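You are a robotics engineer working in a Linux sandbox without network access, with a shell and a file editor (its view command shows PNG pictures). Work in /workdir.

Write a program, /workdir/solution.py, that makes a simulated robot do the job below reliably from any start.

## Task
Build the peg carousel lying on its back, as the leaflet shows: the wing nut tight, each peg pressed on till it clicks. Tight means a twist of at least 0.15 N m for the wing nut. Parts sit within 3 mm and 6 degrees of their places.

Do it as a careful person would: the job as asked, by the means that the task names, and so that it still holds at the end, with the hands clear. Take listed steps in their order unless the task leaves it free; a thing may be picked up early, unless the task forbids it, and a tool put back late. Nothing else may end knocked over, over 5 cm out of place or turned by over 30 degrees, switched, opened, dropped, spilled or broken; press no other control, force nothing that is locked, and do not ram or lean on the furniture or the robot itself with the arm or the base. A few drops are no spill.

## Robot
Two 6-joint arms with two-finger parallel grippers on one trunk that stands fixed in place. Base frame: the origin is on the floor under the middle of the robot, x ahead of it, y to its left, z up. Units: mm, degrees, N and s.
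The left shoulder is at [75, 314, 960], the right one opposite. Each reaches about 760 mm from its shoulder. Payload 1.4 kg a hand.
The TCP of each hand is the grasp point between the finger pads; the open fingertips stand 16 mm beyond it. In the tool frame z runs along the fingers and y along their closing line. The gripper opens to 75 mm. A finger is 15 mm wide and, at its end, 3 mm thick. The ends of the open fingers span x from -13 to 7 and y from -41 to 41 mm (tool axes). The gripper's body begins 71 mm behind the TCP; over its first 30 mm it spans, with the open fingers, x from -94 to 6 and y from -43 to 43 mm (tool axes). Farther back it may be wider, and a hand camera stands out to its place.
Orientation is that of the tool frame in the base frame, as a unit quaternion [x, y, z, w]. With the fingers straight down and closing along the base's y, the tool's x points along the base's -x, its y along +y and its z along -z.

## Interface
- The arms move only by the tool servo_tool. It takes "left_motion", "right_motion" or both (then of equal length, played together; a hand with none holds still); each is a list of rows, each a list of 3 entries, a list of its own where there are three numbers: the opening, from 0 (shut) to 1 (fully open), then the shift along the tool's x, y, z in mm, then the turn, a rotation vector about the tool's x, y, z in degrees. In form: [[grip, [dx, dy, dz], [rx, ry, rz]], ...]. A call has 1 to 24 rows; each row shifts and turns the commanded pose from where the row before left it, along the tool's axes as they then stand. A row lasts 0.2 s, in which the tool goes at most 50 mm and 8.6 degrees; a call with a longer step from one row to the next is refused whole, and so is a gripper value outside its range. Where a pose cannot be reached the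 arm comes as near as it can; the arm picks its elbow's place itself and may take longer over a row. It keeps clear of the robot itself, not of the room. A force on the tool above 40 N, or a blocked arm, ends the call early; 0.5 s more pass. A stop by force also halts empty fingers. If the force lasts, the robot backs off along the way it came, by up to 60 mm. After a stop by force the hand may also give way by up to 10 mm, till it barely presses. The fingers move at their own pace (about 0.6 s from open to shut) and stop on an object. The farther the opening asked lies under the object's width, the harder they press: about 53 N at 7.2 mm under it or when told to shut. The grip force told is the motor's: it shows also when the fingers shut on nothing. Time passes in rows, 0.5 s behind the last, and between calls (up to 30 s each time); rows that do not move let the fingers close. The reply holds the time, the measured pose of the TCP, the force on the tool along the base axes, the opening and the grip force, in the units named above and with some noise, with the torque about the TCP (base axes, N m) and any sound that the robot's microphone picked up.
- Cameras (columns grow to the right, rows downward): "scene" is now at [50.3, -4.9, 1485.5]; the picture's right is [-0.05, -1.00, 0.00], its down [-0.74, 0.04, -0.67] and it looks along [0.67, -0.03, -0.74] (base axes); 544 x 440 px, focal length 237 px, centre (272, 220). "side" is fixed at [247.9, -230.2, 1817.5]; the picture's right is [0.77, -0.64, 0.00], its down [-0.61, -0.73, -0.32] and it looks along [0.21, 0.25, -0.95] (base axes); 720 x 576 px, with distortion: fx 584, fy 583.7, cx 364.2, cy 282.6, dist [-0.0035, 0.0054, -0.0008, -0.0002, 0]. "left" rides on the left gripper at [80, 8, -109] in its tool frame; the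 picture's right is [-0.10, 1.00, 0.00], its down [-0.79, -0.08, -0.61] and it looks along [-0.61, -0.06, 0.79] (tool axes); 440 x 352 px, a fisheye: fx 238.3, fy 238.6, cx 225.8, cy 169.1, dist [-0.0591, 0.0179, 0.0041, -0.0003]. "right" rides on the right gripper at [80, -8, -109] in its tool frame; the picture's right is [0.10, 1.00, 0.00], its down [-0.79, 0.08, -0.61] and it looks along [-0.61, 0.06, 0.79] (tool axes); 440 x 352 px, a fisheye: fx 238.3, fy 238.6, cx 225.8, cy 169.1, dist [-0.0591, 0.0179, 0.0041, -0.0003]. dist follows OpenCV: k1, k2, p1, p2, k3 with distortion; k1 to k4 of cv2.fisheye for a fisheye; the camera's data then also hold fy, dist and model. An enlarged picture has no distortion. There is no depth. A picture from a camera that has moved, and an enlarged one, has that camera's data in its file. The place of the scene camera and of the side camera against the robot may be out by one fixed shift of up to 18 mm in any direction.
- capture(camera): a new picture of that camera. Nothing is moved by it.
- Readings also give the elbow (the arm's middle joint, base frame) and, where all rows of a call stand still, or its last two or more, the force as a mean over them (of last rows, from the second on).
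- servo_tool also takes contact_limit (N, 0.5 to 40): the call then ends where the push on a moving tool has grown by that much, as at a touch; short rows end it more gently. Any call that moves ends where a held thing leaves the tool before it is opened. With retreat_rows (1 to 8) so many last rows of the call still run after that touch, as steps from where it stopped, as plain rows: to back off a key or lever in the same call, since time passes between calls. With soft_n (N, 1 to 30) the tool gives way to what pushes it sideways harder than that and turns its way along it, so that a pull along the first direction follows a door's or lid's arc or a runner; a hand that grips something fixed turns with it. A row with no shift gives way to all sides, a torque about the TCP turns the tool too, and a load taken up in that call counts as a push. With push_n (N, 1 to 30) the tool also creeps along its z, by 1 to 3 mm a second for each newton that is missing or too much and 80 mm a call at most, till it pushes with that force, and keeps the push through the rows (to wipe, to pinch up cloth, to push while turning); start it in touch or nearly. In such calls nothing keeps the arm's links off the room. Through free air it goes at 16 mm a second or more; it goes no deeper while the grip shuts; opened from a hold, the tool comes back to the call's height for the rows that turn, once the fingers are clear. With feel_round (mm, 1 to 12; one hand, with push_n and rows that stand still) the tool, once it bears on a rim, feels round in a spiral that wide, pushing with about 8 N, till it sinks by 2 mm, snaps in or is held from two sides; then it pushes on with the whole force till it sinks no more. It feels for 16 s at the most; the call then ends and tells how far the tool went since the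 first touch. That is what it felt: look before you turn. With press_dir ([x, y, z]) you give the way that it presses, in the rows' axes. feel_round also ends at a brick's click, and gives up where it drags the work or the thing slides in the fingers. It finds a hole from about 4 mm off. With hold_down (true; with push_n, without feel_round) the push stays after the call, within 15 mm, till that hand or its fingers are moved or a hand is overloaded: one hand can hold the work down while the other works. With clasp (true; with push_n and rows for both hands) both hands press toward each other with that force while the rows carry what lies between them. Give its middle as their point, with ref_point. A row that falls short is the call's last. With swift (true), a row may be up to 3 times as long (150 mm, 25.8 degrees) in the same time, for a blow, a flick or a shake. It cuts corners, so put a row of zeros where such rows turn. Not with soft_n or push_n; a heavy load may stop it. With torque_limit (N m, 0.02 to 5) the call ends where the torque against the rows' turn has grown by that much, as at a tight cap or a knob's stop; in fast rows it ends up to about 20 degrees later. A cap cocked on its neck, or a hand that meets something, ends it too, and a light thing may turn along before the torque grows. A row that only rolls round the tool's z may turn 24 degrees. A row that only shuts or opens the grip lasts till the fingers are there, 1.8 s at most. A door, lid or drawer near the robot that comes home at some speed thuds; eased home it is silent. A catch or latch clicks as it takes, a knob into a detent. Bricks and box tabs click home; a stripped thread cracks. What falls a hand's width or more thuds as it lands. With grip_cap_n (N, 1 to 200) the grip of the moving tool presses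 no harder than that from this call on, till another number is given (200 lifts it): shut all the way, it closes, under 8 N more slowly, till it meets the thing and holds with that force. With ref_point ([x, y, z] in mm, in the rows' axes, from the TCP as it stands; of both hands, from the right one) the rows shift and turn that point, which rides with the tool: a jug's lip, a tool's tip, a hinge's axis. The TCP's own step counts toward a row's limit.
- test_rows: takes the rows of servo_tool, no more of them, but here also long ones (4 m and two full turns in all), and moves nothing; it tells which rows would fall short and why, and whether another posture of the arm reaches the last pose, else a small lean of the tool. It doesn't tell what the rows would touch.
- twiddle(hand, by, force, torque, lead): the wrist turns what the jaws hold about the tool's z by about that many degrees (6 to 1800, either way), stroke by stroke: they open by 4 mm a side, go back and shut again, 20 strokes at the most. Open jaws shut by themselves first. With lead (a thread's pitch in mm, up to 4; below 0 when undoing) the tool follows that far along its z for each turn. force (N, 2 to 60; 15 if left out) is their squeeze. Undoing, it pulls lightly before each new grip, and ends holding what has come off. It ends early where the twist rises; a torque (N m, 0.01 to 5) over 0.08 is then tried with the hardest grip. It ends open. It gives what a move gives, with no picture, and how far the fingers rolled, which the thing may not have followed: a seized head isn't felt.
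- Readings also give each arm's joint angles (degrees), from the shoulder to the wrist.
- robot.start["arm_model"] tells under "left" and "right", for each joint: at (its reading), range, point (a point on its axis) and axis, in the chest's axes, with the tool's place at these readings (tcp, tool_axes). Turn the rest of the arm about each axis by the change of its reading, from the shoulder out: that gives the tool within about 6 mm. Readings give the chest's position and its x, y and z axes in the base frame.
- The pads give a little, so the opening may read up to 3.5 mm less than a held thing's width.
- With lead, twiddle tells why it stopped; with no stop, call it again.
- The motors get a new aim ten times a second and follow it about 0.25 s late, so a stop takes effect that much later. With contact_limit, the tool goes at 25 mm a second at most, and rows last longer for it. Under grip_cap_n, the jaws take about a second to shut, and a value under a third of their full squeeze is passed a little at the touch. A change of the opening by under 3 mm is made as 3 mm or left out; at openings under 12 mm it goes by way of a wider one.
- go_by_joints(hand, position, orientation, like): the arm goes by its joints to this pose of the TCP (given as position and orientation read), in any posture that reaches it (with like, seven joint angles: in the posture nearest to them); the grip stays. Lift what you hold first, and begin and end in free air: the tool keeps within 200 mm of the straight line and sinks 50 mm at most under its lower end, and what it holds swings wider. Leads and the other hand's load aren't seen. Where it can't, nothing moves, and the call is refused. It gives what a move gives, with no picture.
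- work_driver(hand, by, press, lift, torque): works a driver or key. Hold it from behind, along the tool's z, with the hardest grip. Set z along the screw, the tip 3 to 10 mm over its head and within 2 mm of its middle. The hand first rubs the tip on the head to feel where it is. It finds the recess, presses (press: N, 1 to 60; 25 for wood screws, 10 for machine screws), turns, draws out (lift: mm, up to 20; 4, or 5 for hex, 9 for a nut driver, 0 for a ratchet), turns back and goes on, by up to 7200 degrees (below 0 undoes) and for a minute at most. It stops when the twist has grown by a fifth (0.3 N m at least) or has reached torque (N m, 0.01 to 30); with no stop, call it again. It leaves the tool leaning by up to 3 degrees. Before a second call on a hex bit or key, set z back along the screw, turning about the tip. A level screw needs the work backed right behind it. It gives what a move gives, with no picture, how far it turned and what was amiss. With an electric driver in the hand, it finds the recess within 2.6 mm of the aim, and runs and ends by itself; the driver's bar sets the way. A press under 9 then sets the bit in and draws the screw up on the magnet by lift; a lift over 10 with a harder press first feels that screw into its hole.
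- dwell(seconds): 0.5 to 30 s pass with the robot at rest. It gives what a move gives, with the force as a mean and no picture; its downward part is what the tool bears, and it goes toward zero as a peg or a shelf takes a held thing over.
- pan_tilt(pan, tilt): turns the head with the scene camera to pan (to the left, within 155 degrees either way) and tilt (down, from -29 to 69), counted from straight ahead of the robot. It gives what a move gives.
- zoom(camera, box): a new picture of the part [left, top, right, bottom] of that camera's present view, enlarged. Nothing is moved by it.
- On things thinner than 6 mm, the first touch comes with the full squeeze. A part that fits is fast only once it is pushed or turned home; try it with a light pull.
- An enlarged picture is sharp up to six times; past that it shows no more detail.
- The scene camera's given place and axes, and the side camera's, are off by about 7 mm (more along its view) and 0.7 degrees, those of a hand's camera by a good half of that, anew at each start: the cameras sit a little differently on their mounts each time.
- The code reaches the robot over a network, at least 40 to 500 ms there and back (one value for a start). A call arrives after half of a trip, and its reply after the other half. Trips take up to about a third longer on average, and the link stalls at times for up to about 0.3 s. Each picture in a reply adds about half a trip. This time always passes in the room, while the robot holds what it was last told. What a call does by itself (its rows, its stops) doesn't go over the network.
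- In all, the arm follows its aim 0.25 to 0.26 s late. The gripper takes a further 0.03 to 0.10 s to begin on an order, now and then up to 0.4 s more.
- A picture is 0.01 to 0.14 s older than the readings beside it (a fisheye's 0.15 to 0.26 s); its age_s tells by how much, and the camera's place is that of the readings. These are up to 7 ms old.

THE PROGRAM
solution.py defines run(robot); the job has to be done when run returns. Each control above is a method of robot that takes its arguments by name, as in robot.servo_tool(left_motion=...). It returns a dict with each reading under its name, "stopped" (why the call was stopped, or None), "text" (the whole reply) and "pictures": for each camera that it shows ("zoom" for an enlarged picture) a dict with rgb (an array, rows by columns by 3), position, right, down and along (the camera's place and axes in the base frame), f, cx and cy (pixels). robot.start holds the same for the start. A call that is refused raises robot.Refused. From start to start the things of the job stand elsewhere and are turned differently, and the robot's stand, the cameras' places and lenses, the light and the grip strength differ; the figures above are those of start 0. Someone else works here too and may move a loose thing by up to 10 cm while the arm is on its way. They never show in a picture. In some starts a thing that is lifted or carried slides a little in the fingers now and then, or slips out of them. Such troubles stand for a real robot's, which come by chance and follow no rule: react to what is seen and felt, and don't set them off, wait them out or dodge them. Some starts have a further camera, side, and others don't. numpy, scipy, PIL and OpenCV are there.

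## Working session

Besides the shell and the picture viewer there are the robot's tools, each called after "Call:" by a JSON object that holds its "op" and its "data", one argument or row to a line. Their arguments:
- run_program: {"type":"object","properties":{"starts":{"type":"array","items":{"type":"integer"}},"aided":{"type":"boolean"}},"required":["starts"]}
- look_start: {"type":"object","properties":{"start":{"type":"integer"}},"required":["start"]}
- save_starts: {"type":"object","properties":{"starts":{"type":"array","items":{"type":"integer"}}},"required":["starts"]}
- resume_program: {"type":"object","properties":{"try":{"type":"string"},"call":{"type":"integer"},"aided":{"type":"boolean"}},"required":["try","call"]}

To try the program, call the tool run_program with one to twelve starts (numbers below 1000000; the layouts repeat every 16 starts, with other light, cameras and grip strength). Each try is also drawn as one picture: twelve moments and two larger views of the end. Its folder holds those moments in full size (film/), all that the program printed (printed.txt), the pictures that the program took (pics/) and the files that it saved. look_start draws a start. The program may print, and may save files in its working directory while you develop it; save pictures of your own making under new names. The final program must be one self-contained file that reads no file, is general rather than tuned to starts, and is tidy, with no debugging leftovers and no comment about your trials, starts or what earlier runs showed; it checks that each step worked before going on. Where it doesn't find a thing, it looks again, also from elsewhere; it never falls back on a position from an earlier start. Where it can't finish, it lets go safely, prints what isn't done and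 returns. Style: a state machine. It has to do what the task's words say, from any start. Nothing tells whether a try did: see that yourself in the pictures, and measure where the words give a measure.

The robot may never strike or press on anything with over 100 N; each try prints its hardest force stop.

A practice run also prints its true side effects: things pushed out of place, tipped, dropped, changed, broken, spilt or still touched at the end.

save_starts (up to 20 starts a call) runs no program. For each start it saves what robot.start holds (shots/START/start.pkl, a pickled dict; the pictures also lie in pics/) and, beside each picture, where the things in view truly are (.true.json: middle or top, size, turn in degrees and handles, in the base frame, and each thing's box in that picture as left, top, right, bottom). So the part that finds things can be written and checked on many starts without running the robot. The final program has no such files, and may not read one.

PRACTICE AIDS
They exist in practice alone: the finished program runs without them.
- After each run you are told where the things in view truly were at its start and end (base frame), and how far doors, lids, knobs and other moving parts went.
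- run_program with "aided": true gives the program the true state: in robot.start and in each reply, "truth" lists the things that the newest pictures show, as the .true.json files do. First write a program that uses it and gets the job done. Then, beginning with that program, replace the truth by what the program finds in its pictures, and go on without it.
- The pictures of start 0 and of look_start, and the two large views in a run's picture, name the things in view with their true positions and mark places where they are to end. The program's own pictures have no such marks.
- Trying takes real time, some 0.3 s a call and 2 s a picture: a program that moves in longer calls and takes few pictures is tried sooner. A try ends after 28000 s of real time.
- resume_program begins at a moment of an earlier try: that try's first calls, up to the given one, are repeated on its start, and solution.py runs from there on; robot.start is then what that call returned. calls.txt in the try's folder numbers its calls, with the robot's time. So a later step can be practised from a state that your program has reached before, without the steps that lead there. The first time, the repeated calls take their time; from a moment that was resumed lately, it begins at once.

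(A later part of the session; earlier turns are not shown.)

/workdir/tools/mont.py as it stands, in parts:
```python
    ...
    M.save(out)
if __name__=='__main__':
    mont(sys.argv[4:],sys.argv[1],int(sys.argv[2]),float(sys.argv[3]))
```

```bash
cd /workdir; d=$(ls -d runs/* | tail -1); cat $d/printed.txt; ls $d $d/pics; head -5 $d/calls.txt
```

```text
/workdir/runs/003_start0 ['.link', 'solution.py', 'printed.txt', 'pics'] True 2
['Refused', 'start']
left [420. 300. 880.] err [-10.    3.8   4.7] [-0.11  0.69 -1.6 ] F [-5.2, -0.1, -0.6] clock 2.3 t 0.67 [] None [-0.4, 30.2, 0.0, 88.2, 62.4, 89.9, -2.0]
clock: 2.3
left_position: [410.0, 303.8, 884.7]
left_orientation: [0.014, 1.0, -0.001, -0.006]
left_force: [-5.2, -0.1, -0.6]
left_torque: [0.07, 0.07, -0.08]
left_width: 74.9
left_grip_force: 0.0
left_joint angles: [-0.4, 30.2, 0.0, 88.2, 62.4, 89.9, -2.0]
left_elbow: [213.1, 301.1, 1187.9]
right_position: [281.9, -431.0, 955.8]
right_orientation: [0.004, 1.0, -0.003, -0.007]
right_force: [-0.6, 1.0, -0.5]
right_torque: [0.05, 0.03, -0.02]
right_width: 74.9
right_grip_force: 0.0
right_joint angles: [-26.0, 6.2, 0.0, 103.7, 70.7, 90.6, -25.5]
right_elbow: [104.1, -321.0, 1222.1]
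left joints allow a turn about the tool's z of: [120.0, -120.0]
chest position: [-0.0, -0.2, 959.9]
chest axes: [[1.0, 0.0, 0.0], [0.0, 1.0, 0.0001], [0.0, -0.0001, 1.0]]
head pan, tilt: [-2.9, 48.0]
left [420. 300. 880.] err [-8.9  1.2  4.7] [-0.11  0.46 -0.46] F [-6.4, 1.4, -1.2] clock 3.4 t 0.26 [] None [-0.2, 30.3, 0.0, 88.0, 62.2, 89.9, -0.5]
left [420. 300. 880.] err [-8.7  1.2  4.8] [-0.11  0.46 -0.46] F [-6.2, -0.4, -0.8] clock 4.4 t 0.26 [] None [-0.2, 30.3, 0.0, 88.0, 62.2, 89.9, -0.5]
left [420. 300. 880.] err [-8.6  1.2  4.8] [-0.11  0.46 -0.46] F [-5.9, 0.4, -0.2] clock 5.5 t 0.28 [] None [-0.2, 30.3, 0.0, 88.0, 62.2, 89.9, -0.5]
left [421. 300. 880.] err [-7.9  0.9  4.5] [-0.11  0.34 -0.34] F [-6.9, 0.0, 0.2] clock 6.5 t 0.4 [] None [-0.1, 30.7, 0.0, 87.5, 62.3, 89.9, -0.5]
left [422. 300. 880.] err [-6.3  0.5  3.7] [-0.11  0.34 -0.34] F [-6.2, 0.2, -0.4] clock 7.7 t 0.29 [] None [-0.1, 31.2, 0.0, 86.9, 62.3, 89.9, -0.4]
left [423. 300. 880.] err [-5.9  1.   3.4] [-0.11  0.34 -0.34] F [-6.0, 0.4, -1.1] clock 8.7 t 0.27 [] None [-0.2, 31.4, 0.0, 86.5, 62.3, 89.9, -0.4]
left [424. 300. 880.] err [-4.4  0.8  4. ] [-0.11 -0.11 -0.34] F [-7.1, -0.3, -1.3] clock 9.7 t 0.27 [] None [-0.1, 31.7, 0.0, 85.9, 62.4, 89.9, -0.4]
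left [425. 300. 880.] err [-2.5  0.8  4.1] [-0.11 -0.34 -0.34] F [-6.0, 0.5, -1.4] clock 10.8 t 0.28 [] None [-0.1, 32.1, 0.0, 85.3, 62.4, 89.9, -0.4]
left [426. 300. 880.] err [-3.   0.6  3.2] [-0.11 -0.23 -0.34] F [-6.4, -0.3, -1.9] clock 11.8 t 0.38 [] None [-0.1, 32.3, 0.0, 85.1, 62.4, 89.9, -0.4]
left [427. 300. 880.] err [-3.8  0.6  2.7] [-0.11 -0.11 -0.34] F [-6.7, 0.3, -1.3] clock 12.8 t 0.27 [] None [-0.1, 32.4, 0.0, 85.1, 62.4, 89.9, -0.4]
left [428. 300. 880.] err [-2.7  0.7  2.4] [-0.11 -0.23 -0.34] F [-6.7, 0.3, 0.0] clock 13.9 t 0.3 [] None [-0.1, 32.8, 0.0, 84.5, 62.5, 89.9, -0.4]
left [427. 300. 880.] err [-1.7  0.8  2.3] [-0.11 -0.34 -0.34] F [-4.1, 0.2, -1.0] clock 14.9 t 0.28 [] None [-0.1, 32.8, 0.0, 84.5, 62.4, 89.9, -0.4]
left [426. 300. 880.] err [-0.7  0.9  2.3] [-0.11 -0.34 -0.34] F [-1.9, 0.3, -0.3] clock 15.9 t 0.3 [] None [-0.1, 32.8, 0.0, 84.6, 62.4, 89.9, -0.4]
left [425. 300. 880.] err [0.3 0.9 2.3] [-0.11 -0.34 -0.34] F [-0.9, 0.4, 0.2] clock 16.9 t 0.39 [] None [-0.1, 32.8, 0.0, 84.6, 62.4, 89.9, -0.4]
left [424. 300. 880.] err [1.3 0.9 2.3] [-0.11 -0.34 -0.34] F [0.9, 0.3, 0.5] clock 18.1 t 0.3 [] None [-0.2, 32.8, 0.0, 84.6, 62.4, 89.9, -0.4]
left [423. 300. 880.] err [2.3 1.  2.3] [-0.11 -0.34 -0.34] F [0.7, 0.1, 0.6] clock 19.2 t 0.28 [] None [-0.2, 32.8, 0.0, 84.6, 62.4, 89.9, -0.4]
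left [422. 300. 880.] err [3.1 1.  2.2] [-0.11 -0.34 -0.23] F [3.4, 0.3, 0.5] clock 20.2 t 0.28 [] None [-0.2, 32.7, 0.0, 84.7, 62.3, 89.9, -0.4]
left [421. 300. 880.] err [4.  1.  2.2] [-0.11 -0.34 -0.23] F [3.6, -0.5, 0.4] clock 21.3 t 0.28 [] None [-0.2, 32.7, 0.0, 84.7, 62.3, 89.9, -0.4]
left [420. 300. 880.] err [3.2 0.7 0.8] [-0.11  0.11 -0.34] F [3.9, 0.3, -0.1] clock 22.3 t 0.4 [] None [-0.1, 32.7, 0.0, 85.1, 62.3, 89.9, -0.4]
left [420. 301. 880.] err [3.1 0.3 0.8] [-0.11  0.11 -0.23] F [4.6, 0.1, 1.2] clock 23.4 t 0.27 [] None [-0.2, 32.7, 0.0, 85.1, 62.3, 89.9, -0.4]
left [420. 302. 880.] err [ 0.9 -0.4 -0.9] [-0.11  0.46 -0.11] F [4.4, -0.4, 1.3] clock 24.5 t 0.32 [] None [-0.3, 32.7, 0.0, 85.6, 62.2, 89.9, -0.4]
left [420. 303. 880.] err [ 0.9 -1.1 -1.1] [-0.11  0.46 -0.11] F [4.2, -0.7, 0.3] clock 25.6 t 0.29 [] None [-0.3, 32.7, 0.0, 85.6, 62.1, 89.9, -0.4]
left [420. 304. 880.] err [ 0.8 -2.  -1.1] [-0.11  0.46 -0.11] F [3.6, -0.8, 0.8] clock 26.7 t 0.29 [] None [-0.3, 32.7, 0.0, 85.7, 62.1, 89.9, -0.4]
left [420. 305. 880.] err [ 0.8 -2.5 -1.1] [-0.11  0.46 -0.11] F [4.3, -0.4, 0.9] clock 27.8 t 0.4 [] None [-0.3, 32.6, 0.0, 85.7, 62.1, 89.9, -0.4]
left [420. 306. 880.] err [ 0.7 -2.4 -1. ] [-0.11  0.46  0.11] F [4.4, -0.4, 0.2] clock 28.9 t 0.28 [] None [-0.5, 32.6, 0.0, 85.7, 62.1, 89.9, -0.4]
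left [420. 305. 880.] err [ 0.7 -1.3 -1. ] [-0.11  0.46  0.11] F [1.5, 0.4, -0.9] clock 29.9 t 0.27 [] None [-0.6, 32.6, 0.0, 85.7, 62.1, 89.9, -0.4]
left [420. 304. 880.] err [ 0.6 -0.5 -1. ] [-0.11  0.46  0.11] F [2.7, -1.1, -0.1] clock 30.9 t 0.28 [] None [-0.5, 32.6, 0.0, 85.7, 62.1, 89.9, -0.4]
left [420. 303. 880.] err [ 0.6  0.1 -1. ] [-0.11  0.46  0.  ] F [2.7, -0.1, -0.3] clock 32.0 t 0.29 [] None [-0.5, 32.6, 0.0, 85.7, 62.1, 89.9, -0.4]
left [420. 302. 880.] err [ 0.7  0.1 -1.1] [-0.11  0.46 -0.11] F [2.8, 0.3, 0.4] clock 33.0 t 0.4 [] None [-0.3, 32.6, 0.0, 85.7, 62.1, 89.9, -0.4]
left [420. 301. 880.] err [ 0.6  0.8 -1.1] [-0.11  0.46 -0.11] F [3.3, 0.5, -0.9] clock 34.1 t 0.27 [] None [-0.3, 32.6, 0.0, 85.7, 62.1, 89.9, -0.4]
left [420. 300. 880.] err [ 0.6  1.8 -1.1] [-0.11  0.46 -0.11] F [2.0, 0.3, 0.3] clock 35.2 t 0.27 [] None [-0.3, 32.6, 0.0, 85.7, 62.1, 89.9, -0.4]
left [420. 300. 879.] err [ 0.6  1.7 -0.1] [-0.11  0.46 -0.11] F [2.9, 0.1, 0.9] clock 36.2 t 0.25 [] None [-0.3, 32.6, 0.0, 85.7, 62.1, 89.9, -0.4]
left [420. 300. 878.] err [0.5 1.6 0.8] [-0.11  0.46 -0.11] F [3.0, 0.6, -0.5] clock 37.3 t 0.27 [] None [-0.3, 32.6, 0.0, 85.8, 62.1, 89.9, -0.4]
left [420. 300. 877.] err [1.5 1.4 1.5] [-0.11  0.23 -0.11] F [4.4, 0.5, 0.5] clock 38.3 t 0.39 [] None [-0.2, 32.6, 0.0, 85.8, 61.9, 89.9, -0.4]
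left [420. 300. 876.] err [0.3 1.4 0.6] [-0.11  0.34 -0.11] F [4.5, 1.4, 0.2] clock 39.4 t 0.26 [] None [-0.3, 32.6, 0.0, 86.3, 61.5, 89.9, -0.3]
left [420. 300. 875.] err [0.8 1.3 1.1] [-0.11  0.23 -0.11] F [3.6, -0.1, 1.7] clock 40.5 t 0.26 [] None [-0.2, 32.6, 0.0, 86.4, 61.2, 89.9, -0.3]
left [420. 300. 874.] err [1.3 1.5 1.7] [-0.11  0.   -0.11] F [3.3, 0.7, 1.5] clock 41.5 t 0.26 [] None [-0.2, 32.6, 0.0, 86.4, 61.0, 89.9, -0.3]
left [420. 300. 873.] err [0.8 1.4 1.3] [-0.11  0.   -0.11] F [3.5, 0.8, 1.6] clock 42.6 t 0.27 [] None [-0.2, 32.6, 0.0, 86.8, 60.7, 89.9, -0.3]
left [420. 300. 872.] err [1.1 1.4 2.2] [-0.11  0.   -0.11] F [2.2, 0.4, 0.6] clock 43.6 t 0.4 [] None [-0.2, 32.6, 0.0, 86.8, 60.6, 89.9, -0.3]
left [420. 300. 873.] err [1.  1.4 1.2] [-0.11  0.   -0.11] F [1.3, -0.1, 1.0] clock 44.7 t 0.28 [] None [-0.2, 32.6, 0.0, 86.8, 60.6, 89.9, -0.3]
left [420. 300. 874.] err [1.  1.2 0.2] [-0.11  0.   -0.11] F [1.9, 0.7, 1.5] clock 45.7 t 0.27 [] None [-0.2, 32.6, 0.0, 86.8, 60.6, 89.9, -0.3]
left [420. 300. 875.] err [ 0.9  1.2 -0.8] [-0.11  0.   -0.11] F [2.6, -0.1, -0.2] clock 46.7 t 0.26 [] None [-0.2, 32.6, 0.0, 86.8, 60.6, 89.9, -0.3]
left [420. 300. 876.] err [ 0.9  1.1 -1.8] [-0.11  0.   -0.11] F [1.2, 0.2, 0.0] clock 47.8 t 0.27 [] None [-0.2, 32.6, 0.0, 86.8, 60.7, 89.9, -0.3]
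left [420. 300. 877.] err [ 0.8  1.1 -2.8] [-0.11  0.   -0.11] F [0.8, 0.0, -1.2] clock 48.8 t 0.42 [] None [-0.2, 32.6, 0.0, 86.8, 60.7, 89.9, -0.3]
left [420. 300. 878.] err [ 0.6  1.  -3.7] [-0.11  0.11 -0.11] F [0.8, 0.1, -1.2] clock 49.9 t 0.29 [] None [-0.2, 32.6, 0.0, 86.8, 60.7, 89.9, -0.3]
left [420. 300. 879.] err [ 0.1  1.1 -4. ] [-0.11  0.34 -0.11] F [-2.0, 0.4, -1.8] clock 51.0 t 0.28 [] None [-0.2, 32.6, 0.0, 86.8, 61.0, 89.9, -0.3]
left [420. 300. 880.] err [-0.3  1.  -4.9] [-0.11  0.46 -0.11] F [-0.6, 0.2, -0.5] clock 52.0 t 0.28 [] None [-0.2, 32.6, 0.0, 86.7, 61.1, 89.9, -0.3]
0.608893871307373 taken
0.4937129020690918 1.51 times; it has an f, cx and cy of its own {'position': array([340.7, 308.7, 984.3]), 'right': array([ 0.1006,  0.995 , -0.0034]), 'down': array([ 0.7913, -0.0779,  0.6064]), 'along': array([ 0.603 , -0.0636, -0.7952]), 'f': 358.8, 'cx': 234.1, 'cy': 348.0, 'age_s': 0.242}
left hand would fall short: row 1 (row 1: the arm can't take that pose from this posture; short by 87.0 mm and 0.0 degrees; no clear posture reaches the last pose from here; it does with the tool turned by [0.0, -30.0, 0.0] degrees about the base axes)
runs/003_start0:
calls.txt
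film
film.png
pics
printed.txt
solution.py

runs/003_start0/pics:
000_left.json
000_left.png
000_right.json
000_right.png
000_scene.json
000_scene.png
000_side.json
000_side.png
058_left.json
058_left.png
059_zoom.json
059_zoom.png
1 2.3 s servo_tool
2 3.4 s servo_tool
3 4.4 s servo_tool
4 5.5 s servo_tool
5 6.5 s servo_tool
```

```bash
cd /workdir; cat > tools/top.py <<'EOF'
import pickle,json,glob,numpy as np,cv2
outs=[]
for s in range(16):
    st=pickle.load(open(f'shots/{s}/start.pkl','rb'))
    p=st['pictures']['side']
    xs=np.arange(900,100,-2.5); ys=np.arange(650,-700,-2.5)
    X,Y=np.meshgrid(xs,ys,indexing='ij')
    P=np.stack([X,Y,np.full_like(X,740)],-1)-p['position']
    z=P@p['along']
    u=p['f']*(P@p['right'])/z+p['cx']; v=p['f']*(P@p['down'])/z+p['cy']
    im=cv2.remap(p['rgb'],u.astype('f4'),v.astype('f4'),cv2.INTER_LINEAR)
    im=np.ascontiguousarray(im)
    for x in range(200,900,100):
        r=int((900-x)/2.5); cv2.line(im,(0,r),(12,r),(255,0,0),1); cv2.putText(im,str(x),(14,r+4),0,0.35,(255,0,0))
    for y in (300,-300):
        cv2.circle(im,(int((650-y)/2.5),int((900-60)/2.5)),int(535/2.5),(0,0,255),1)
    cv2.putText(im,str(s),(500,20),0,0.7,(255,0,0),2)
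    outs.append(im)
M=np.vstack([np.hstack(outs[i:i+4]) for i in range(0,16,4)])
cv2.imwrite('v/top.png',M[...,::-1])
EOF
python3 tools/top.py; grep -h -o '"name": "peg tray"[^}]*' shots/*/pics/000_side.true.json | head
```

```text
"name": "peg tray", "centre": [475.0, -320.0, 746.0], "size": [260.0, 270.0, 13.0], "yaw": -90.0, "tilt": 0, "foot_top_z": [740.0, 753.0], "box": [212, 334, 427, 552]
"name": "peg tray", "centre": [430.0, -265.0, 746.0], "size": [260.0, 270.0, 13.0], "yaw": -93.0, "tilt": 0, "foot_top_z": [740.0, 753.0], "box": [102, 196, 271, 365]
"name": "peg tray", "centre": [517.0, -356.0, 746.0], "size": [260.0, 270.0, 13.0], "yaw": -90.0, "tilt": 0, "foot_top_z": [740.0, 753.0], "box": [441, 211, 588, 350]
"name": "peg tray", "centre": [493.0, -312.0, 746.0], "size": [260.0, 270.0, 13.0], "yaw": -96.0, "tilt": 0, "foot_top_z": [740.0, 753.0], "box": [349, 121, 494, 265]
"name": "peg tray", "centre": [503.0, -366.0, 746.0], "size": [260.0, 270.0, 13.0], "yaw": -81.0, "tilt": 0, "foot_top_z": [740.0, 753.0], "box": [392, 242, 542, 398]
"name": "peg tray", "centre": [514.0, -262.0, 746.0], "size": [260.0, 270.0, 13.0], "yaw": -89.0, "tilt": 0, "foot_top_z": [740.0, 753.0], "box": [333, 337, 475, 478]
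"name": "peg tray", "centre": [540.0, -318.0, 746.0], "size": [260.0, 270.0, 13.0], "yaw": -97.0, "tilt": 0, "foot_top_z": [740.0, 753.0], "box": [334, 106, 512, 278]
"name": "peg tray", "centre": [375.0, -420.0, 746.0], "size": [260.0, 270.0, 13.0], "yaw": -90.0, "tilt": 0, "foot_top_z": [740.0, 753.0], "box": [188, 355, 404, 560]
"name": "peg tray", "centre": [416.0, -217.0, 746.0], "size": [260.0, 270.0, 13.0], "yaw": -93.0, "tilt": 0, "foot_top_z": [740.0, 753.0], "box": [165, 95, 371, 286]
"name": "peg tray", "centre": [515.0, -356.0, 746.0], "size": [260.0, 270.0, 13.0], "yaw": -86.0, "tilt": 0, "foot_top_z": [740.0, 753.0], "box": [417, 338, 621, 549]
```

View /workdir/v/top.png

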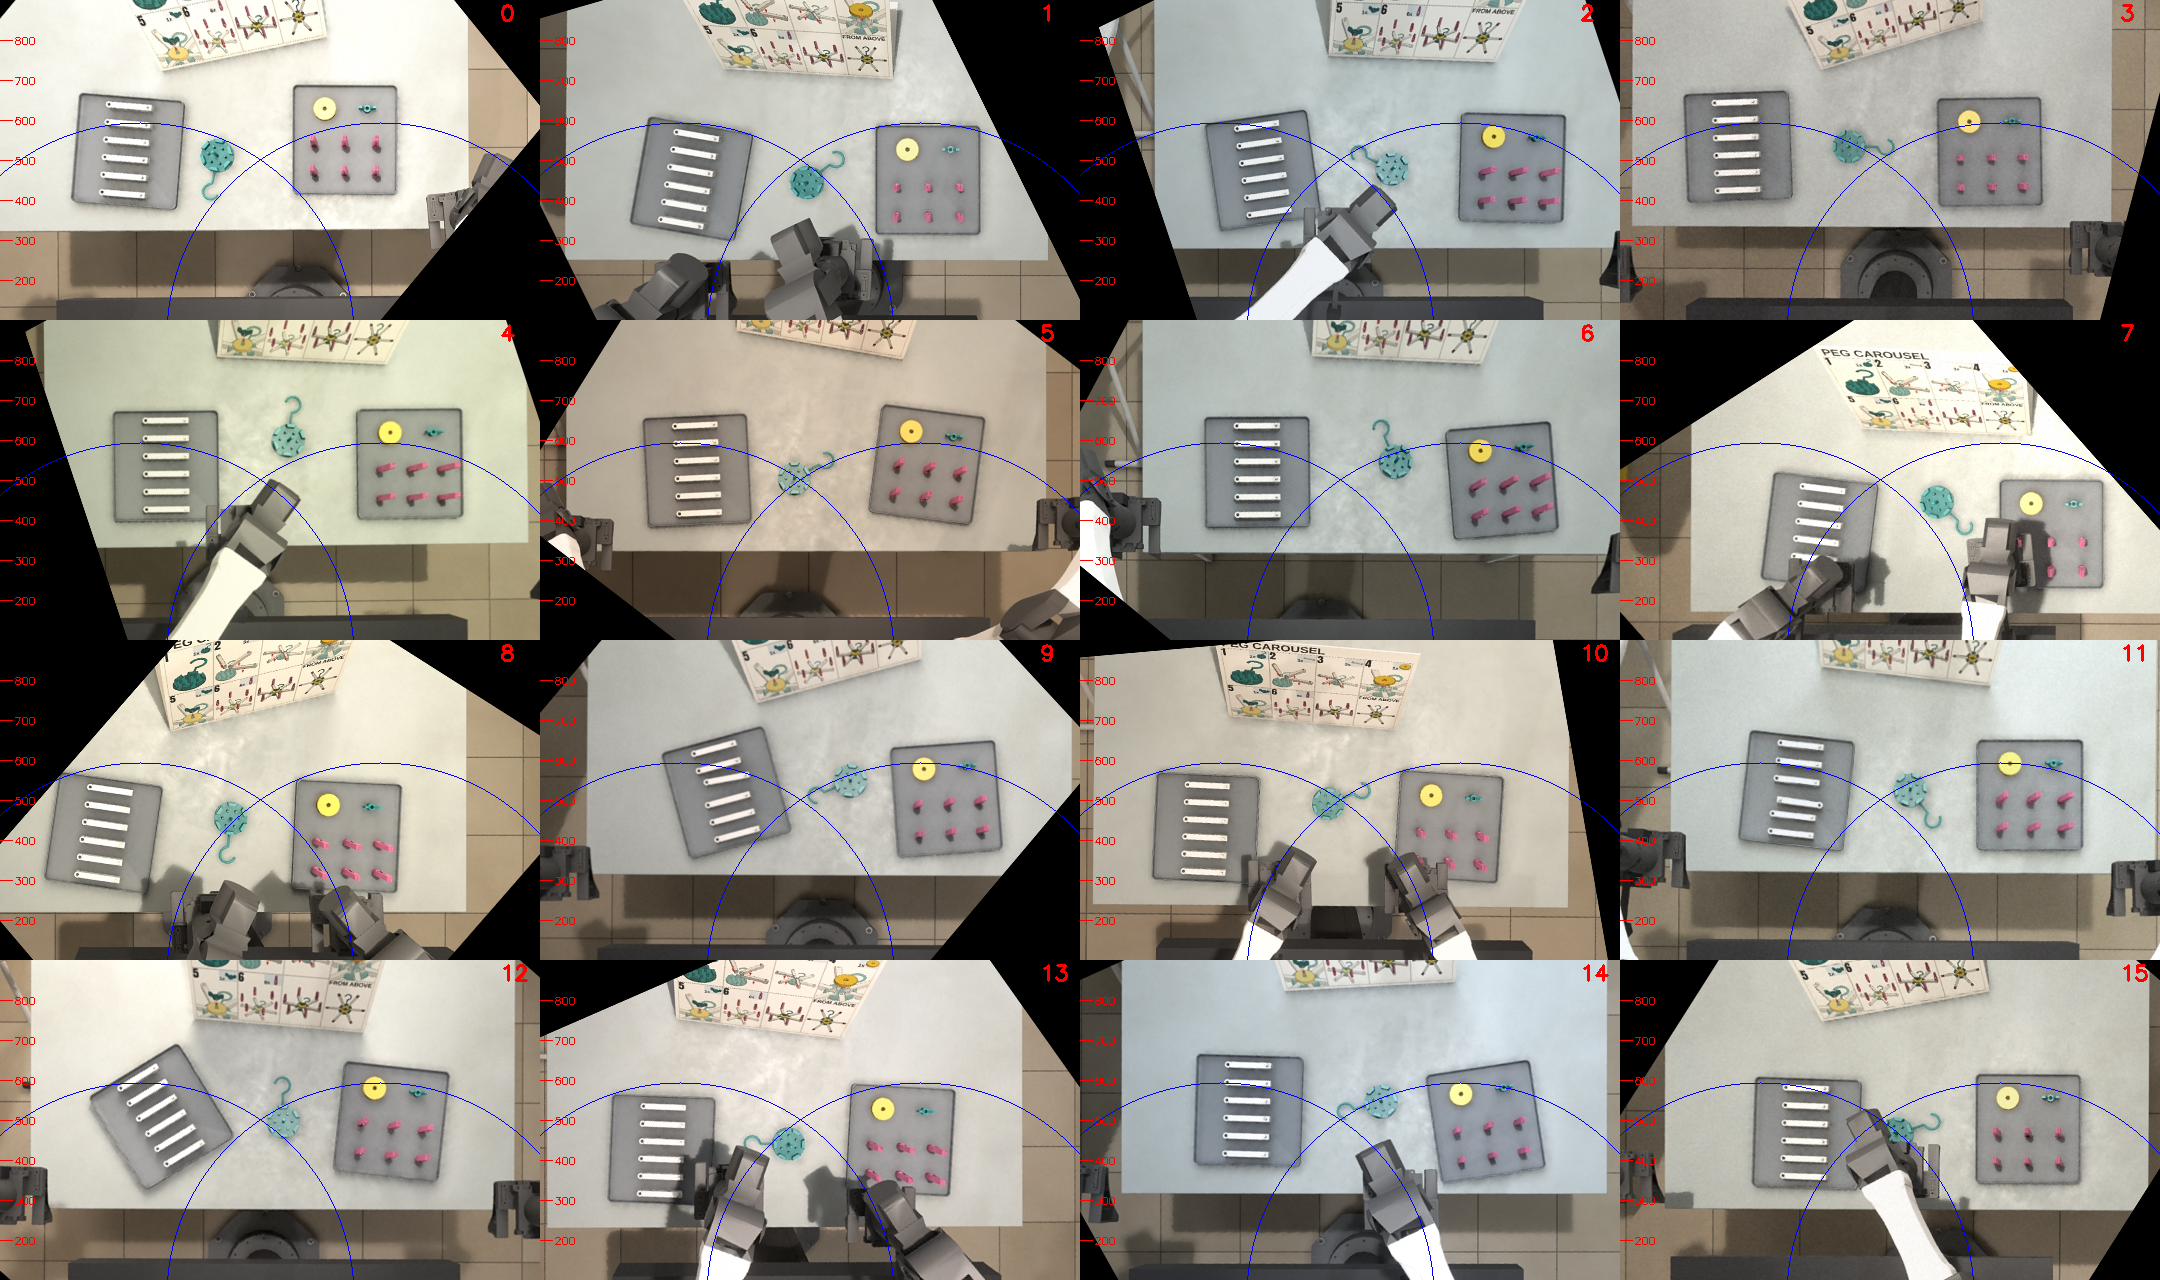

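```bash
cd /workdir; mkdir -p dev; cat > dev/base.py <<'EOF'
import numpy as np, time, os, pickle
from scipy.spatial.transform import Rotation as Rot
def tool(yaw=0,pitch=0,roll=0):
    "pitch>0: fingertips lean away from camera side (toward -x tool)"
    return Rot.from_euler('z',yaw,degrees=True)*Rot.from_quat([0,1,0,0])*Rot.from_euler('y',-pitch,degrees=True)*Rot.from_euler('x',roll,degrees=True)
class H:
    def __init__(s,robot,h):
        s.robot=robot;s.h=h;st=robot.start
        s.p=np.array(st[h+'_position']);s.R=Rot.from_quat(st[h+'_orientation']);s.g=st[h+'_width']/75;s.r=st
        s.g=min(1,s.g+0.002)
    def rows(s,way,g=None):
        if g is not None: s.g=g
        rows=[]
        for p,R in way:
            p=np.array(p,float)
            R=R if R is not None else s.R
            rv=(s.R.inv()*R).as_rotvec(degrees=True)
            n=int(max(1,np.ceil(np.linalg.norm(p-s.p)/40),np.ceil(np.linalg.norm(rv)/8)))
            Rk=s.R
            for k in range(n):
                rows.append([s.g,Rk.inv().apply((p-s.p)/n).tolist(),(rv/n).tolist()])
                Rk=Rk*Rot.from_rotvec(rv/n,degrees=True)
            s.p=p;s.R=R
        return rows
    def go(s,way,g=None,tag='',**kw):
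        rows=s.rows(way,g)
        for i in range(0,len(rows),24):
            r=s.robot.servo_tool(**{s.h+'_motion':rows[i:i+24]},**kw)
        s.r=r
        s.e=np.array(r[s.h+'_position'])-s.p
        s.er=(Rot.from_quat(r[s.h+'_orientation'])*s.R.inv()).as_rotvec(degrees=True)
        if tag is not None: print(tag,s.h,s.p.round(1),'err',s.e.round(1),s.er.round(1),'F',r[s.h+'_force'],'w',r[s.h+'_width'],'clk',r['clock'],r['stopped'])
        return r
EOF
cat > solution.py <<'EOF'
import sys; sys.path.insert(0,'/workdir/dev')
from base import *
def run(robot):
    L=H(robot,'left')
    rng=np.random.default_rng(0)
    res={}
    for it in range(6):
        p=np.array([420,100,870])+rng.uniform(-30,30,3)*[1,3,0.3]
        R=tool(-30+rng.uniform(-60,60),rng.uniform(0,15))
        q=p+[rng.uniform(-60,0),rng.uniform(-60,60),rng.uniform(20,60)]
        for name in ['none','tiny8','tiny20','dith','dith2','slow','tinyrot']:
            L.go([(q,R)],tag=None)
            if name=='none': w=[(p,R)]
            if name=='tiny8': w=[(p,R)]+[(p+[0,0,0.2*(k%2)],R) for k in range(1,9)]
            if name=='tiny20': w=[(p,R)]+[(p+[0,0,0.2*(k%2)],R) for k in range(1,21)]
            if name=='tinyrot': w=[(p,R)]+[(p,R*Rot.from_euler('z',0.2*(k%2),degrees=True)) for k in range(1,21)]
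            if name=='dith': w=[(p,R)]+[(p+np.array([1,0.5,0.5])*6*(1-k/12)*(-1)**k,R) for k in range(13)]
            if name=='dith2': w=[(p,R)]+[(p+np.array([np.cos(k*np.pi/2),np.sin(k*np.pi/2),0])*5*(1-k/18),R) for k in range(19)]
            if name=='slow': w=[(p+[0,0,15-k],R) for k in range(16)]
            L.go(w,tag=name)
            res.setdefault(name,[]).append(np.r_[L.e,L.er])
    for k,v in res.items(): print(k,np.sqrt(np.mean(np.square(v),0)).round(2))
EOF
```

```text
(no output)
```

Call:
{"op": "run_program", "data": {
  "starts": [0]
}}

```text
start 0: the program ran to its end; ended at 227 s after 84 calls; force stops 0; side effects: none; picture: runs/004_start0/film.png
truly, at the start (base frame, mm): carousel hub middle [474.0, 116.0, 761.0], turned 79.0 degrees; carousel arm middle [414.0, 337.0, 758.0], turned -95.0 degrees; carousel arm middle [457.0, 333.0, 758.0], turned -95.0 degrees; carousel arm middle [500.0, 330.0, 758.0], turned -95.0 degrees; carousel arm middle [543.0, 326.0, 758.0], turned -95.0 degrees; carousel arm middle [586.0, 323.0, 758.0], turned -95.0 degrees; carousel arm middle [629.0, 319.0, 758.0], turned -95.0 degrees; locking disc middle [623.0, -160.0, 749.0], turned -91.0 degrees; swivel peg middle [463.0, -133.0, 781.0], turned -91.0 degrees; swivel peg middle [462.0, -208.0, 781.0], turned -91.0 degrees; swivel peg middle [462.0, -283.0, 781.0], turned -91.0 degrees; swivel peg middle [533.0, -134.0, 781.0], turned -91.0 degrees; swivel peg middle [532.0, -209.0, 781.0], turned -91.0 degrees; swivel peg middle [532.0, -284.0, 781.0], turned -91.0 degrees; wing nut middle [622.0, -265.0, 755.0], turned -91.0 degrees; arm tray middle [522.0, 328.0, 746.0], turned -95.0 degrees
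truly, at the end (base frame, mm): carousel hub middle [474.0, 116.0, 761.0], turned 79.0 degrees; carousel arm middle [414.0, 337.0, 758.0], turned -95.0 degrees; carousel arm middle [457.0, 333.0, 758.0], turned -95.0 degrees; carousel arm middle [500.0, 330.0, 758.0], turned -95.0 degrees; carousel arm middle [543.0, 326.0, 758.0], turned -95.0 degrees; carousel arm middle [586.0, 323.0, 758.0], turned -95.0 degrees; carousel arm middle [629.0, 319.0, 758.0], turned -95.0 degrees; locking disc middle [623.0, -160.0, 749.0], turned -91.0 degrees; swivel peg middle [463.0, -133.0, 781.0], turned -91.0 degrees; swivel peg middle [462.0, -208.0, 781.0], turned -91.0 degrees; swivel peg middle [462.0, -283.0, 781.0], turned -91.0 degrees; swivel peg middle [533.0, -134.0, 781.0], turned -91.0 degrees; swivel peg middle [532.0, -209.0, 781.0], turned -91.0 degrees; swivel peg middle [532.0, -284.0, 781.0], turned -91.0 degrees; wing nut middle [622.0, -265.0, 755.0], turned -91.0 degrees; arm tray middle [522.0, 328.0, 746.0], turned -95.0 degrees
F [-5.1, 3.3, -2.2] w 74.9 clk 117.0 None
tiny8 left [426.9  79.1 878.9] err [-4.5  2.6  0.9] [-0.3  1.2 -0.1] F [-2.9, 2.0, -0.9] w 74.9 clk 121.1 None
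tiny20 left [426.9  79.1 878.9] err [-3.9  2.2  3. ] [-0.5  0.7 -0.2] F [-4.9, 3.1, -0.9] w 74.9 clk 127.6 None
dith left [426.9  79.1 878.9] err [-1.2  0.8  1.7] [-0.6  0.6 -0.2] F [0.1, 0.5, -0.1] w 74.9 clk 132.6 None
dith2 left [426.9  79.1 878.9] err [-3.2 -0.1  0.2] [-0.5  0.8 -0.3] F [-2.2, 0.6, 0.2] w 74.9 clk 138.9 None
slow left [426.9  79.1 878.9] err [ 2.4 -1.4 12.2] [-1.3 -0.7 -0.2] F [1.3, 0.3, 2.0] w 74.9 clk 144.2 None
tinyrot left [426.9  79.1 878.9] err [-3.9  2.5  2.2] [-0.5  0.6 -0.2] F [-5.1, 3.7, 0.2] w 74.9 clk 150.6 None
none left [398.1 139.9 870.5] err [-8.9  7.6 -0.2] [ 1.2  1.7 -1.1] F [-5.4, 2.3, -1.9] w 74.9 clk 155.0 None
tiny8 left [398.1 139.9 870.5] err [-4.8  3.  -1.5] [ 0.5  0.9 -0.4] F [-1.3, 0.7, 0.2] w 74.9 clk 159.1 None
tiny20 left [398.1 139.9 870.5] err [-4.1  2.8 -0.2] [ 0.4  0.7 -0.3] F [-2.2, 1.3, 0.3] w 74.9 clk 165.6 None
dith left [398.1 139.9 870.5] err [-2.2  2.3  0.1] [ 0.2  0.4 -0.1] F [-1.9, 1.1, -1.3] w 74.9 clk 170.7 None
dith2 left [398.1 139.9 870.5] err [-0.   0.  -0.3] [ 0.2  0.3 -0.2] F [1.7, -1.2, -0.2] w 74.9 clk 177.0 None
slow left [398.1 139.9 870.5] err [ 4.1 -1.7  9.1] [-0.5 -1.1 -0.3] F [1.2, -0.1, 1.9] w 74.9 clk 182.7 None
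tinyrot left [398.1 139.9 870.5] err [-3.1  1.7  1. ] [ 0.3  0.5 -0.2] F [-1.6, 1.9, 0.7] w 74.9 clk 189.2 None
none left [424.3  67.9 871.7] err [-8.3 -4.8 -3.7] [0.9 2.3 0.8] F [3.9, -2.0, 0.2] w 74.9 clk 192.2 None
tiny8 left [424.3  67.9 871.7] err [-2.4 -0.8 -9.9] [0.6 1.6 0.5] F [3.1, -1.8, -0.5] w 74.9 clk 196.2 None
tiny20 left [424.3  67.9 871.7] err [-2.1 -0.5 -8.9] [0.6 1.5 0.3] F [4.5, -3.3, 0.4] w 74.9 clk 202.7 None
dith left [424.3  67.9 871.7] err [ -2.    1.7 -10.3] [0.7 1.5 0.6] F [3.2, -1.6, -1.5] w 74.9 clk 207.8 None
dith2 left [424.3  67.9 871.7] err [ -2.4   1.2 -10.1] [0.7 1.5 0.3] F [3.8, -1.7, 0.4] w 74.9 clk 214.2 None
slow left [424.3  67.9 871.7] err [-1.2 -1.7 -4.7] [0.3 0.8 0.5] F [5.1, -3.5, 1.0] w 74.9 clk 219.8 None
tinyrot left [424.3  67.9 871.7] err [-0.9 -1.2 -5.5] [0.2 1.  0.4] F [4.3, -3.0, 0.4] w 74.9 clk 226.4 None
none [7.48 4.99 5.15 0.76 1.45 0.63]
tiny8 [4.11 3.2  5.92 0.56 0.95 0.36]
tiny20 [3.63 2.86 5.4  0.49 0.85 0.34]
dith [2.04 2.79 4.68 0.58 0.68 0.34]
dith2 [2.03 2.36 4.18 0.58 0.75 0.24]
slow [3.26 1.88 9.96 0.69 0.98 0.25]
tinyrot [3.02 2.94 4.94 0.5  0.67 0.26]
```

```bash
cd /workdir; d=$(ls -d runs/* | tail -1); cat $d/printed.txt
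```

```text
none left [428.2  58.6 861.7] err [-0.9  4.9 11.6] [ 0.4 -0.2  0.2] F [0.7, 1.2, 0.8] w 74.9 clk 4.5 None
tiny8 left [428.2  58.6 861.7] err [3.6 1.4 9.2] [-0.  -0.8  0.1] F [0.2, 0.1, 2.7] w 74.9 clk 8.7 None
tiny20 left [428.2  58.6 861.7] err [4.5 1.5 8.5] [-0.1 -1.1  0.2] F [-0.8, 0.9, 1.7] w 74.9 clk 15.2 None
dith left [428.2  58.6 861.7] err [2.8 3.  1. ] [ 0.3 -0.2  0.2] F [3.3, -2.1, 1.7] w 74.9 clk 20.2 None
dith2 left [428.2  58.6 861.7] err [-1.4  4.3 -1.3] [0.7 0.3 0. ] F [-1.6, 1.6, 0.0] w 74.9 clk 26.6 None
slow left [428.2  58.6 861.7] err [ 4.1  0.4 11.3] [-0.4 -1.2  0. ] F [0.7, -0.6, 1.4] w 74.9 clk 31.9 None
tinyrot left [428.2  58.6 861.7] err [4.3 0.6 9.9] [-0.3 -1.1  0.1] F [1.1, -0.7, 1.2] w 74.9 clk 38.5 None
none left [422.6 178.3 875.7] err [-5.2  5.7 -1.8] [0.9 0.5 0.4] F [-3.4, 0.9, -1.7] w 74.9 clk 41.5 None
tiny8 left [422.6 178.3 875.7] err [-3.8  6.1  1.6] [0.8 0.2 0.3] F [-3.7, 2.0, 0.6] w 74.9 clk 45.6 None
tiny20 left [422.6 178.3 875.7] err [-2.5  5.4  1.7] [ 0.6 -0.   0.2] F [-5.0, 2.0, -0.8] w 74.9 clk 52.1 None
dith left [422.6 178.3 875.7] err [-1.4  4.6  2.9] [ 0.7 -0.1  0.2] F [-3.1, 1.3, -0.1] w 74.9 clk 57.2 None
dith2 left [422.6 178.3 875.7] err [-2.   3.5  0.5] [0.7 0.2 0.1] F [-3.9, 0.8, -1.1] w 74.9 clk 63.6 None
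slow left [422.6 178.3 875.7] err [ 4.8  1.2 10.4] [ 0.2 -1.4  0.2] F [1.3, 0.0, 2.9] w 74.9 clk 69.1 None
tinyrot left [422.6 178.3 875.7] err [-2.8  5.3  1.8] [0.7 0.1 0.3] F [-3.6, 1.9, -0.1] w 74.9 clk 75.6 None
none left [441.8 107.5 866.4] err [-8.1 -1.9  2.6] [-0.3  0.7  0.3] F [-6.4, 2.2, -1.5] w 74.9 clk 79.1 None
tiny8 left [441.8 107.5 866.4] err [-5.  -2.4  4.8] [-0.7 -0.   0.5] F [-8.9, 3.6, -0.9] w 74.9 clk 83.2 None
tiny20 left [441.8 107.5 866.4] err [-4.  -2.1  3.5] [-0.6  0.3  0.6] F [-3.8, 1.6, -0.6] w 74.9 clk 89.8 None
dith left [441.8 107.5 866.4] err [-2.2 -2.8  3.6] [-0.7 -0.   0.5] F [-3.8, 0.6, -0.5] w 74.9 clk 94.8 None
dith2 left [441.8 107.5 866.4] err [-1.6 -1.1  0.9] [-0.4  0.5  0.3] F [-3.1, 1.9, -2.0] w 74.9 clk 101.2 None
slow left [441.8 107.5 866.4] err [-0.5 -3.5 10.3] [-0.8 -0.4  0.1] F [-2.1, 1.4, 1.2] w 74.9 clk 106.7 None
tinyrot left [441.8 107.5 866.4] err [-1.6 -3.6  3.1] [-0.7 -0.   0.1] F [-7.5, 2.5, -1.8] w 74.9 clk 113.2 None
none left [426.9  79.1 878.9] err [-9.7  2.7 -1.3] [ 0.1  1.9 -0.5] F [-5.1, 3.3, -2.2] w 74.9 clk 117.0 None
tiny8 left [426.9  79.1 878.9] err [-4.5  2.6  0.9] [-0.3  1.2 -0.1] F [-2.9, 2.0, -0.9] w 74.9 clk 121.1 None
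tiny20 left [426.9  79.1 878.9] err [-3.9  2.2  3. ] [-0.5  0.7 -0.2] F [-4.9, 3.1, -0.9] w 74.9 clk 127.6 None
dith left [426.9  79.1 878.9] err [-1.2  0.8  1.7] [-0.6  0.6 -0.2] F [0.1, 0.5, -0.1] w 74.9 clk 132.6 None
dith2 left [426.9  79.1 878.9] err [-3.2 -0.1  0.2] [-0.5  0.8 -0.3] F [-2.2, 0.6, 0.2] w 74.9 clk 138.9 None
slow left [426.9  79.1 878.9] err [ 2.4 -1.4 12.2] [-1.3 -0.7 -0.2] F [1.3, 0.3, 2.0] w 74.9 clk 144.2 None
tinyrot left [426.9  79.1 878.9] err [-3.9  2.5  2.2] [-0.5  0.6 -0.2] F [-5.1, 3.7, 0.2] w 74.9 clk 150.6 None
none left [398.1 139.9 870.5] err [-8.9  7.6 -0.2] [ 1.2  1.7 -1.1] F [-5.4, 2.3, -1.9] w 74.9 clk 155.0 None
tiny8 left [398.1 139.9 870.5] err [-4.8  3.  -1.5] [ 0.5  0.9 -0.4] F [-1.3, 0.7, 0.2] w 74.9 clk 159.1 None
tiny20 left [398.1 139.9 870.5] err [-4.1  2.8 -0.2] [ 0.4  0.7 -0.3] F [-2.2, 1.3, 0.3] w 74.9 clk 165.6 None
dith left [398.1 139.9 870.5] err [-2.2  2.3  0.1] [ 0.2  0.4 -0.1] F [-1.9, 1.1, -1.3] w 74.9 clk 170.7 None
dith2 left [398.1 139.9 870.5] err [-0.   0.  -0.3] [ 0.2  0.3 -0.2] F [1.7, -1.2, -0.2] w 74.9 clk 177.0 None
slow left [398.1 139.9 870.5] err [ 4.1 -1.7  9.1] [-0.5 -1.1 -0.3] F [1.2, -0.1, 1.9] w 74.9 clk 182.7 None
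tinyrot left [398.1 139.9 870.5] err [-3.1  1.7  1. ] [ 0.3  0.5 -0.2] F [-1.6, 1.9, 0.7] w 74.9 clk 189.2 None
none left [424.3  67.9 871.7] err [-8.3 -4.8 -3.7] [0.9 2.3 0.8] F [3.9, -2.0, 0.2] w 74.9 clk 192.2 None
tiny8 left [424.3  67.9 871.7] err [-2.4 -0.8 -9.9] [0.6 1.6 0.5] F [3.1, -1.8, -0.5] w 74.9 clk 196.2 None
tiny20 left [424.3  67.9 871.7] err [-2.1 -0.5 -8.9] [0.6 1.5 0.3] F [4.5, -3.3, 0.4] w 74.9 clk 202.7 None
dith left [424.3  67.9 871.7] err [ -2.    1.7 -10.3] [0.7 1.5 0.6] F [3.2, -1.6, -1.5] w 74.9 clk 207.8 None
dith2 left [424.3  67.9 871.7] err [ -2.4   1.2 -10.1] [0.7 1.5 0.3] F [3.8, -1.7, 0.4] w 74.9 clk 214.2 None
slow left [424.3  67.9 871.7] err [-1.2 -1.7 -4.7] [0.3 0.8 0.5] F [5.1, -3.5, 1.0] w 74.9 clk 219.8 None
tinyrot left [424.3  67.9 871.7] err [-0.9 -1.2 -5.5] [0.2 1.  0.4] F [4.3, -3.0, 0.4] w 74.9 clk 226.4 None
none [7.48 4.99 5.15 0.76 1.45 0.63]
tiny8 [4.11 3.2  5.92 0.56 0.95 0.36]
tiny20 [3.63 2.86 5.4  0.49 0.85 0.34]
dith [2.04 2.79 4.68 0.58 0.68 0.34]
dith2 [2.03 2.36 4.18 0.58 0.75 0.24]
slow [3.26 1.88 9.96 0.69 0.98 0.25]
tinyrot [3.02 2.94 4.94 0.5  0.67 0.26]
```

```bash
cd /workdir; cat >> dev/base.py <<'EOF'
class Kin:
    def __init__(s,st,h):
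        m=st['arm_model'][h]; s.idx=[0,1,3,4,5,6]
        s.at=np.array(m['at'])[s.idx]; s.rng=np.array(m['range'])[s.idx]
        c=np.array(st['chest position'])
        s.pt=np.array(m['point'])[s.idx]+c; s.ax=np.array(m['axis'])[s.idx]; s.ax/=np.linalg.norm(s.ax,axis=1)[:,None]
        s.tcp=np.array(m['tcp'])+c; s.R=Rot.from_matrix(np.array(m['tool_axes']).T)
    def fk(s,q,jac=False):
        R=Rot.identity(); t=np.zeros(3); P=[];A=[]
        for i in range(6):
            P.append(R.apply(s.pt[i])+t); A.append(R.apply(s.ax[i]))
            Ri=Rot.from_rotvec(s.ax[i]*(q[i]-s.at[i]),degrees=True)
            t=t+R.apply(s.pt[i]-Ri.apply(s.pt[i])); R=R*Ri
        p=R.apply(s.tcp)+t
        if jac: return p,R*s.R,np.array([np.r_[np.cross(a,p-o),a] for a,o in zip(A,P)]).T
        return p,R*s.R
    def ik(s,p,R,q):
        q=np.array(q,float)
        for i in range(30):
            p0,R0,J=s.fk(q,True)
            e=np.r_[p-p0,(R*R0.inv()).as_rotvec()]
            if np.abs(e).max()<1e-5: break
            d=np.degrees(np.linalg.solve(J,e)); q+=d*min(1,20/np.abs(d).max())
        return q
def qof(r,h): return np.array(r[h+'_joint angles'])[[0,1,3,4,5,6]]
EOF
cat > solution.py <<'EOF'
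import sys; sys.path.insert(0,'/workdir/dev')
from base import *
def run(robot):
    L=H(robot,'left'); K=Kin(robot.start,'left')
    log=[]
    def rec(tag,qc):
        r=L.r; log.append((tag,qc.copy(),L.p.copy(),L.R.as_quat(),{k:v for k,v in r.items() if k.startswith('left_') or k=='clock'}))
    L.go([([430,120,850],tool(-30,5))])
    q0=K.ik(L.p,L.R,qof(L.r,'left')); print(q0); rec(-1,q0)
    for j in range(6):
        st=[0.2,0.25,0.3,0.3,0.3,0.3][j]
        q=q0.copy()
        for d in [1]*12+[-1]*24+[1]*12:
            q[j]+=d*st
            L.go([K.fk(q)],tag=None); rec(j,q)
    pickle.dump((log,K),open('log.pkl','wb'))
EOF
```

```text
(no output)
```

Call:
{"op": "run_program", "data": {
  "starts": [0]
}}

```text
start 0: the program ran to its end; ended at 311 s after 289 calls; force stops 0; side effects: none; picture: runs/005_start0/film.png
truly, at the start (base frame, mm): carousel hub middle [474.0, 116.0, 761.0], turned 79.0 degrees; carousel arm middle [414.0, 337.0, 758.0], turned -95.0 degrees; carousel arm middle [457.0, 333.0, 758.0], turned -95.0 degrees; carousel arm middle [500.0, 330.0, 758.0], turned -95.0 degrees; carousel arm middle [543.0, 326.0, 758.0], turned -95.0 degrees; carousel arm middle [586.0, 323.0, 758.0], turned -95.0 degrees; carousel arm middle [629.0, 319.0, 758.0], turned -95.0 degrees; locking disc middle [623.0, -160.0, 749.0], turned -91.0 degrees; swivel peg middle [463.0, -133.0, 781.0], turned -91.0 degrees; swivel peg middle [462.0, -208.0, 781.0], turned -91.0 degrees; swivel peg middle [462.0, -283.0, 781.0], turned -91.0 degrees; swivel peg middle [533.0, -134.0, 781.0], turned -91.0 degrees; swivel peg middle [532.0, -209.0, 781.0], turned -91.0 degrees; swivel peg middle [532.0, -284.0, 781.0], turned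 -91.0 degrees; wing nut middle [622.0, -265.0, 755.0], turned -91.0 degrees; arm tray middle [522.0, 328.0, 746.0], turned -95.0 degrees
truly, at the end (base frame, mm): carousel hub middle [474.0, 116.0, 761.0], turned 79.0 degrees; carousel arm middle [414.0, 337.0, 758.0], turned -95.0 degrees; carousel arm middle [457.0, 333.0, 758.0], turned -95.0 degrees; carousel arm middle [500.0, 330.0, 758.0], turned -95.0 degrees; carousel arm middle [543.0, 326.0, 758.0], turned -95.0 degrees; carousel arm middle [586.0, 323.0, 758.0], turned -95.0 degrees; carousel arm middle [629.0, 319.0, 758.0], turned -95.0 degrees; locking disc middle [623.0, -160.0, 749.0], turned -91.0 degrees; swivel peg middle [463.0, -133.0, 781.0], turned -91.0 degrees; swivel peg middle [462.0, -208.0, 781.0], turned -91.0 degrees; swivel peg middle [462.0, -283.0, 781.0], turned -91.0 degrees; swivel peg middle [533.0, -134.0, 781.0], turned -91.0 degrees; swivel peg middle [532.0, -209.0, 781.0], turned -91.0 degrees; swivel peg middle [532.0, -284.0, 781.0], turned -91.0 degrees; wing nut middle [622.0, -265.0, 755.0], turned -91.0 degrees; arm tray middle [522.0, 328.0, 746.0], turned -95.0 degrees
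 left [430. 120. 850.] err [-4.   4.   5.9] [-0.4 -0.3 -0.8] F [-4.7, 2.4, -0.4] w 74.9 clk 3.1 None
[26.19415244 40.45224162 78.84697129 55.72083699 89.67129994 -3.79541467]
```

```bash
cd /workdir; d=$(ls -d runs/* | tail -1); cat $d/printed.txt; python3 -c "import matplotlib; print(matplotlib.__version__)"; cat > tools/plotj.py <<'EOF'
import sys,pickle,numpy as np,cv2
sys.path.insert(0,'/workdir/dev')
from base import *
def plot(series,w=1500,h=220,title=''):
    im=np.full((h,w,3),255,np.uint8)
    lo=min(np.min(s) for s in series);hi=max(np.max(s) for s in series)
    cols=[(0,0,0),(0,0,255),(255,0,0),(0,150,0),(200,0,200),(0,150,200)]
    y=lambda v:int(h-10-(v-lo)/(hi-lo+1e-9)*(h-20))
    if lo<0<hi: cv2.line(im,(0,y(0)),(w,y(0)),(200,200,200))
    for s,c in zip(series,cols):
        pts=np.array([(int(50+i*(w-60)/len(s)),y(v)) for i,v in enumerate(s)])
        cv2.polylines(im,[pts],False,c,1,cv2.LINE_AA)
    cv2.putText(im,f'{hi:.2f} {title}',(2,12),0,0.4,(0,0,0));cv2.putText(im,f'{lo:.2f}',(2,h-4),0,0.4,(0,0,0))
    return im
if __name__=='__main__':
    log,K=pickle.load(open(sys.argv[1]+'/log.pkl','rb'))
    qc=np.array([l[1] for l in log]); qm=np.array([qof(l[4],'left') for l in log])
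    tau=[]
    for l,q in zip(log,qm):
        p,R,J=K.fk(q,True); J=J.copy(); J[:3]/=1000
        tau.append(J.T@np.r_[l[4]['left_force'],l[4]['left_torque']])
    tau=np.array(tau)
    print(np.abs(np.array([K.fk(q)[0]-l[4]['left_position'] for l,q in zip(log,qm)])).max(0))
    cv2.imwrite('v/p.png',np.vstack([plot([qc[:,j]-qc[0,j],qm[:,j]-qc[0,j],-tau[:,j]*[1,1,1,2,5,5][j]],title=f'j{j}') for j in range(6)]))
EOF
python3 tools/plotj.py $d
```

```text
 left [430. 120. 850.] err [-4.   4.   5.9] [-0.4 -0.3 -0.8] F [-4.7, 2.4, -0.4] w 74.9 clk 3.1 None
[26.19415244 40.45224162 78.84697129 55.72083699 89.67129994 -3.79541467]
[0.61507932 0.83820071 0.77328844]Traceback (most recent call last):
  File "<string>", line 1, in <module>
    import matplotlib; print(matplotlib.__version__)
    ^^^^^^^^^^^^^^^^^
ModuleNotFoundError: No module named 'matplotlib'
```

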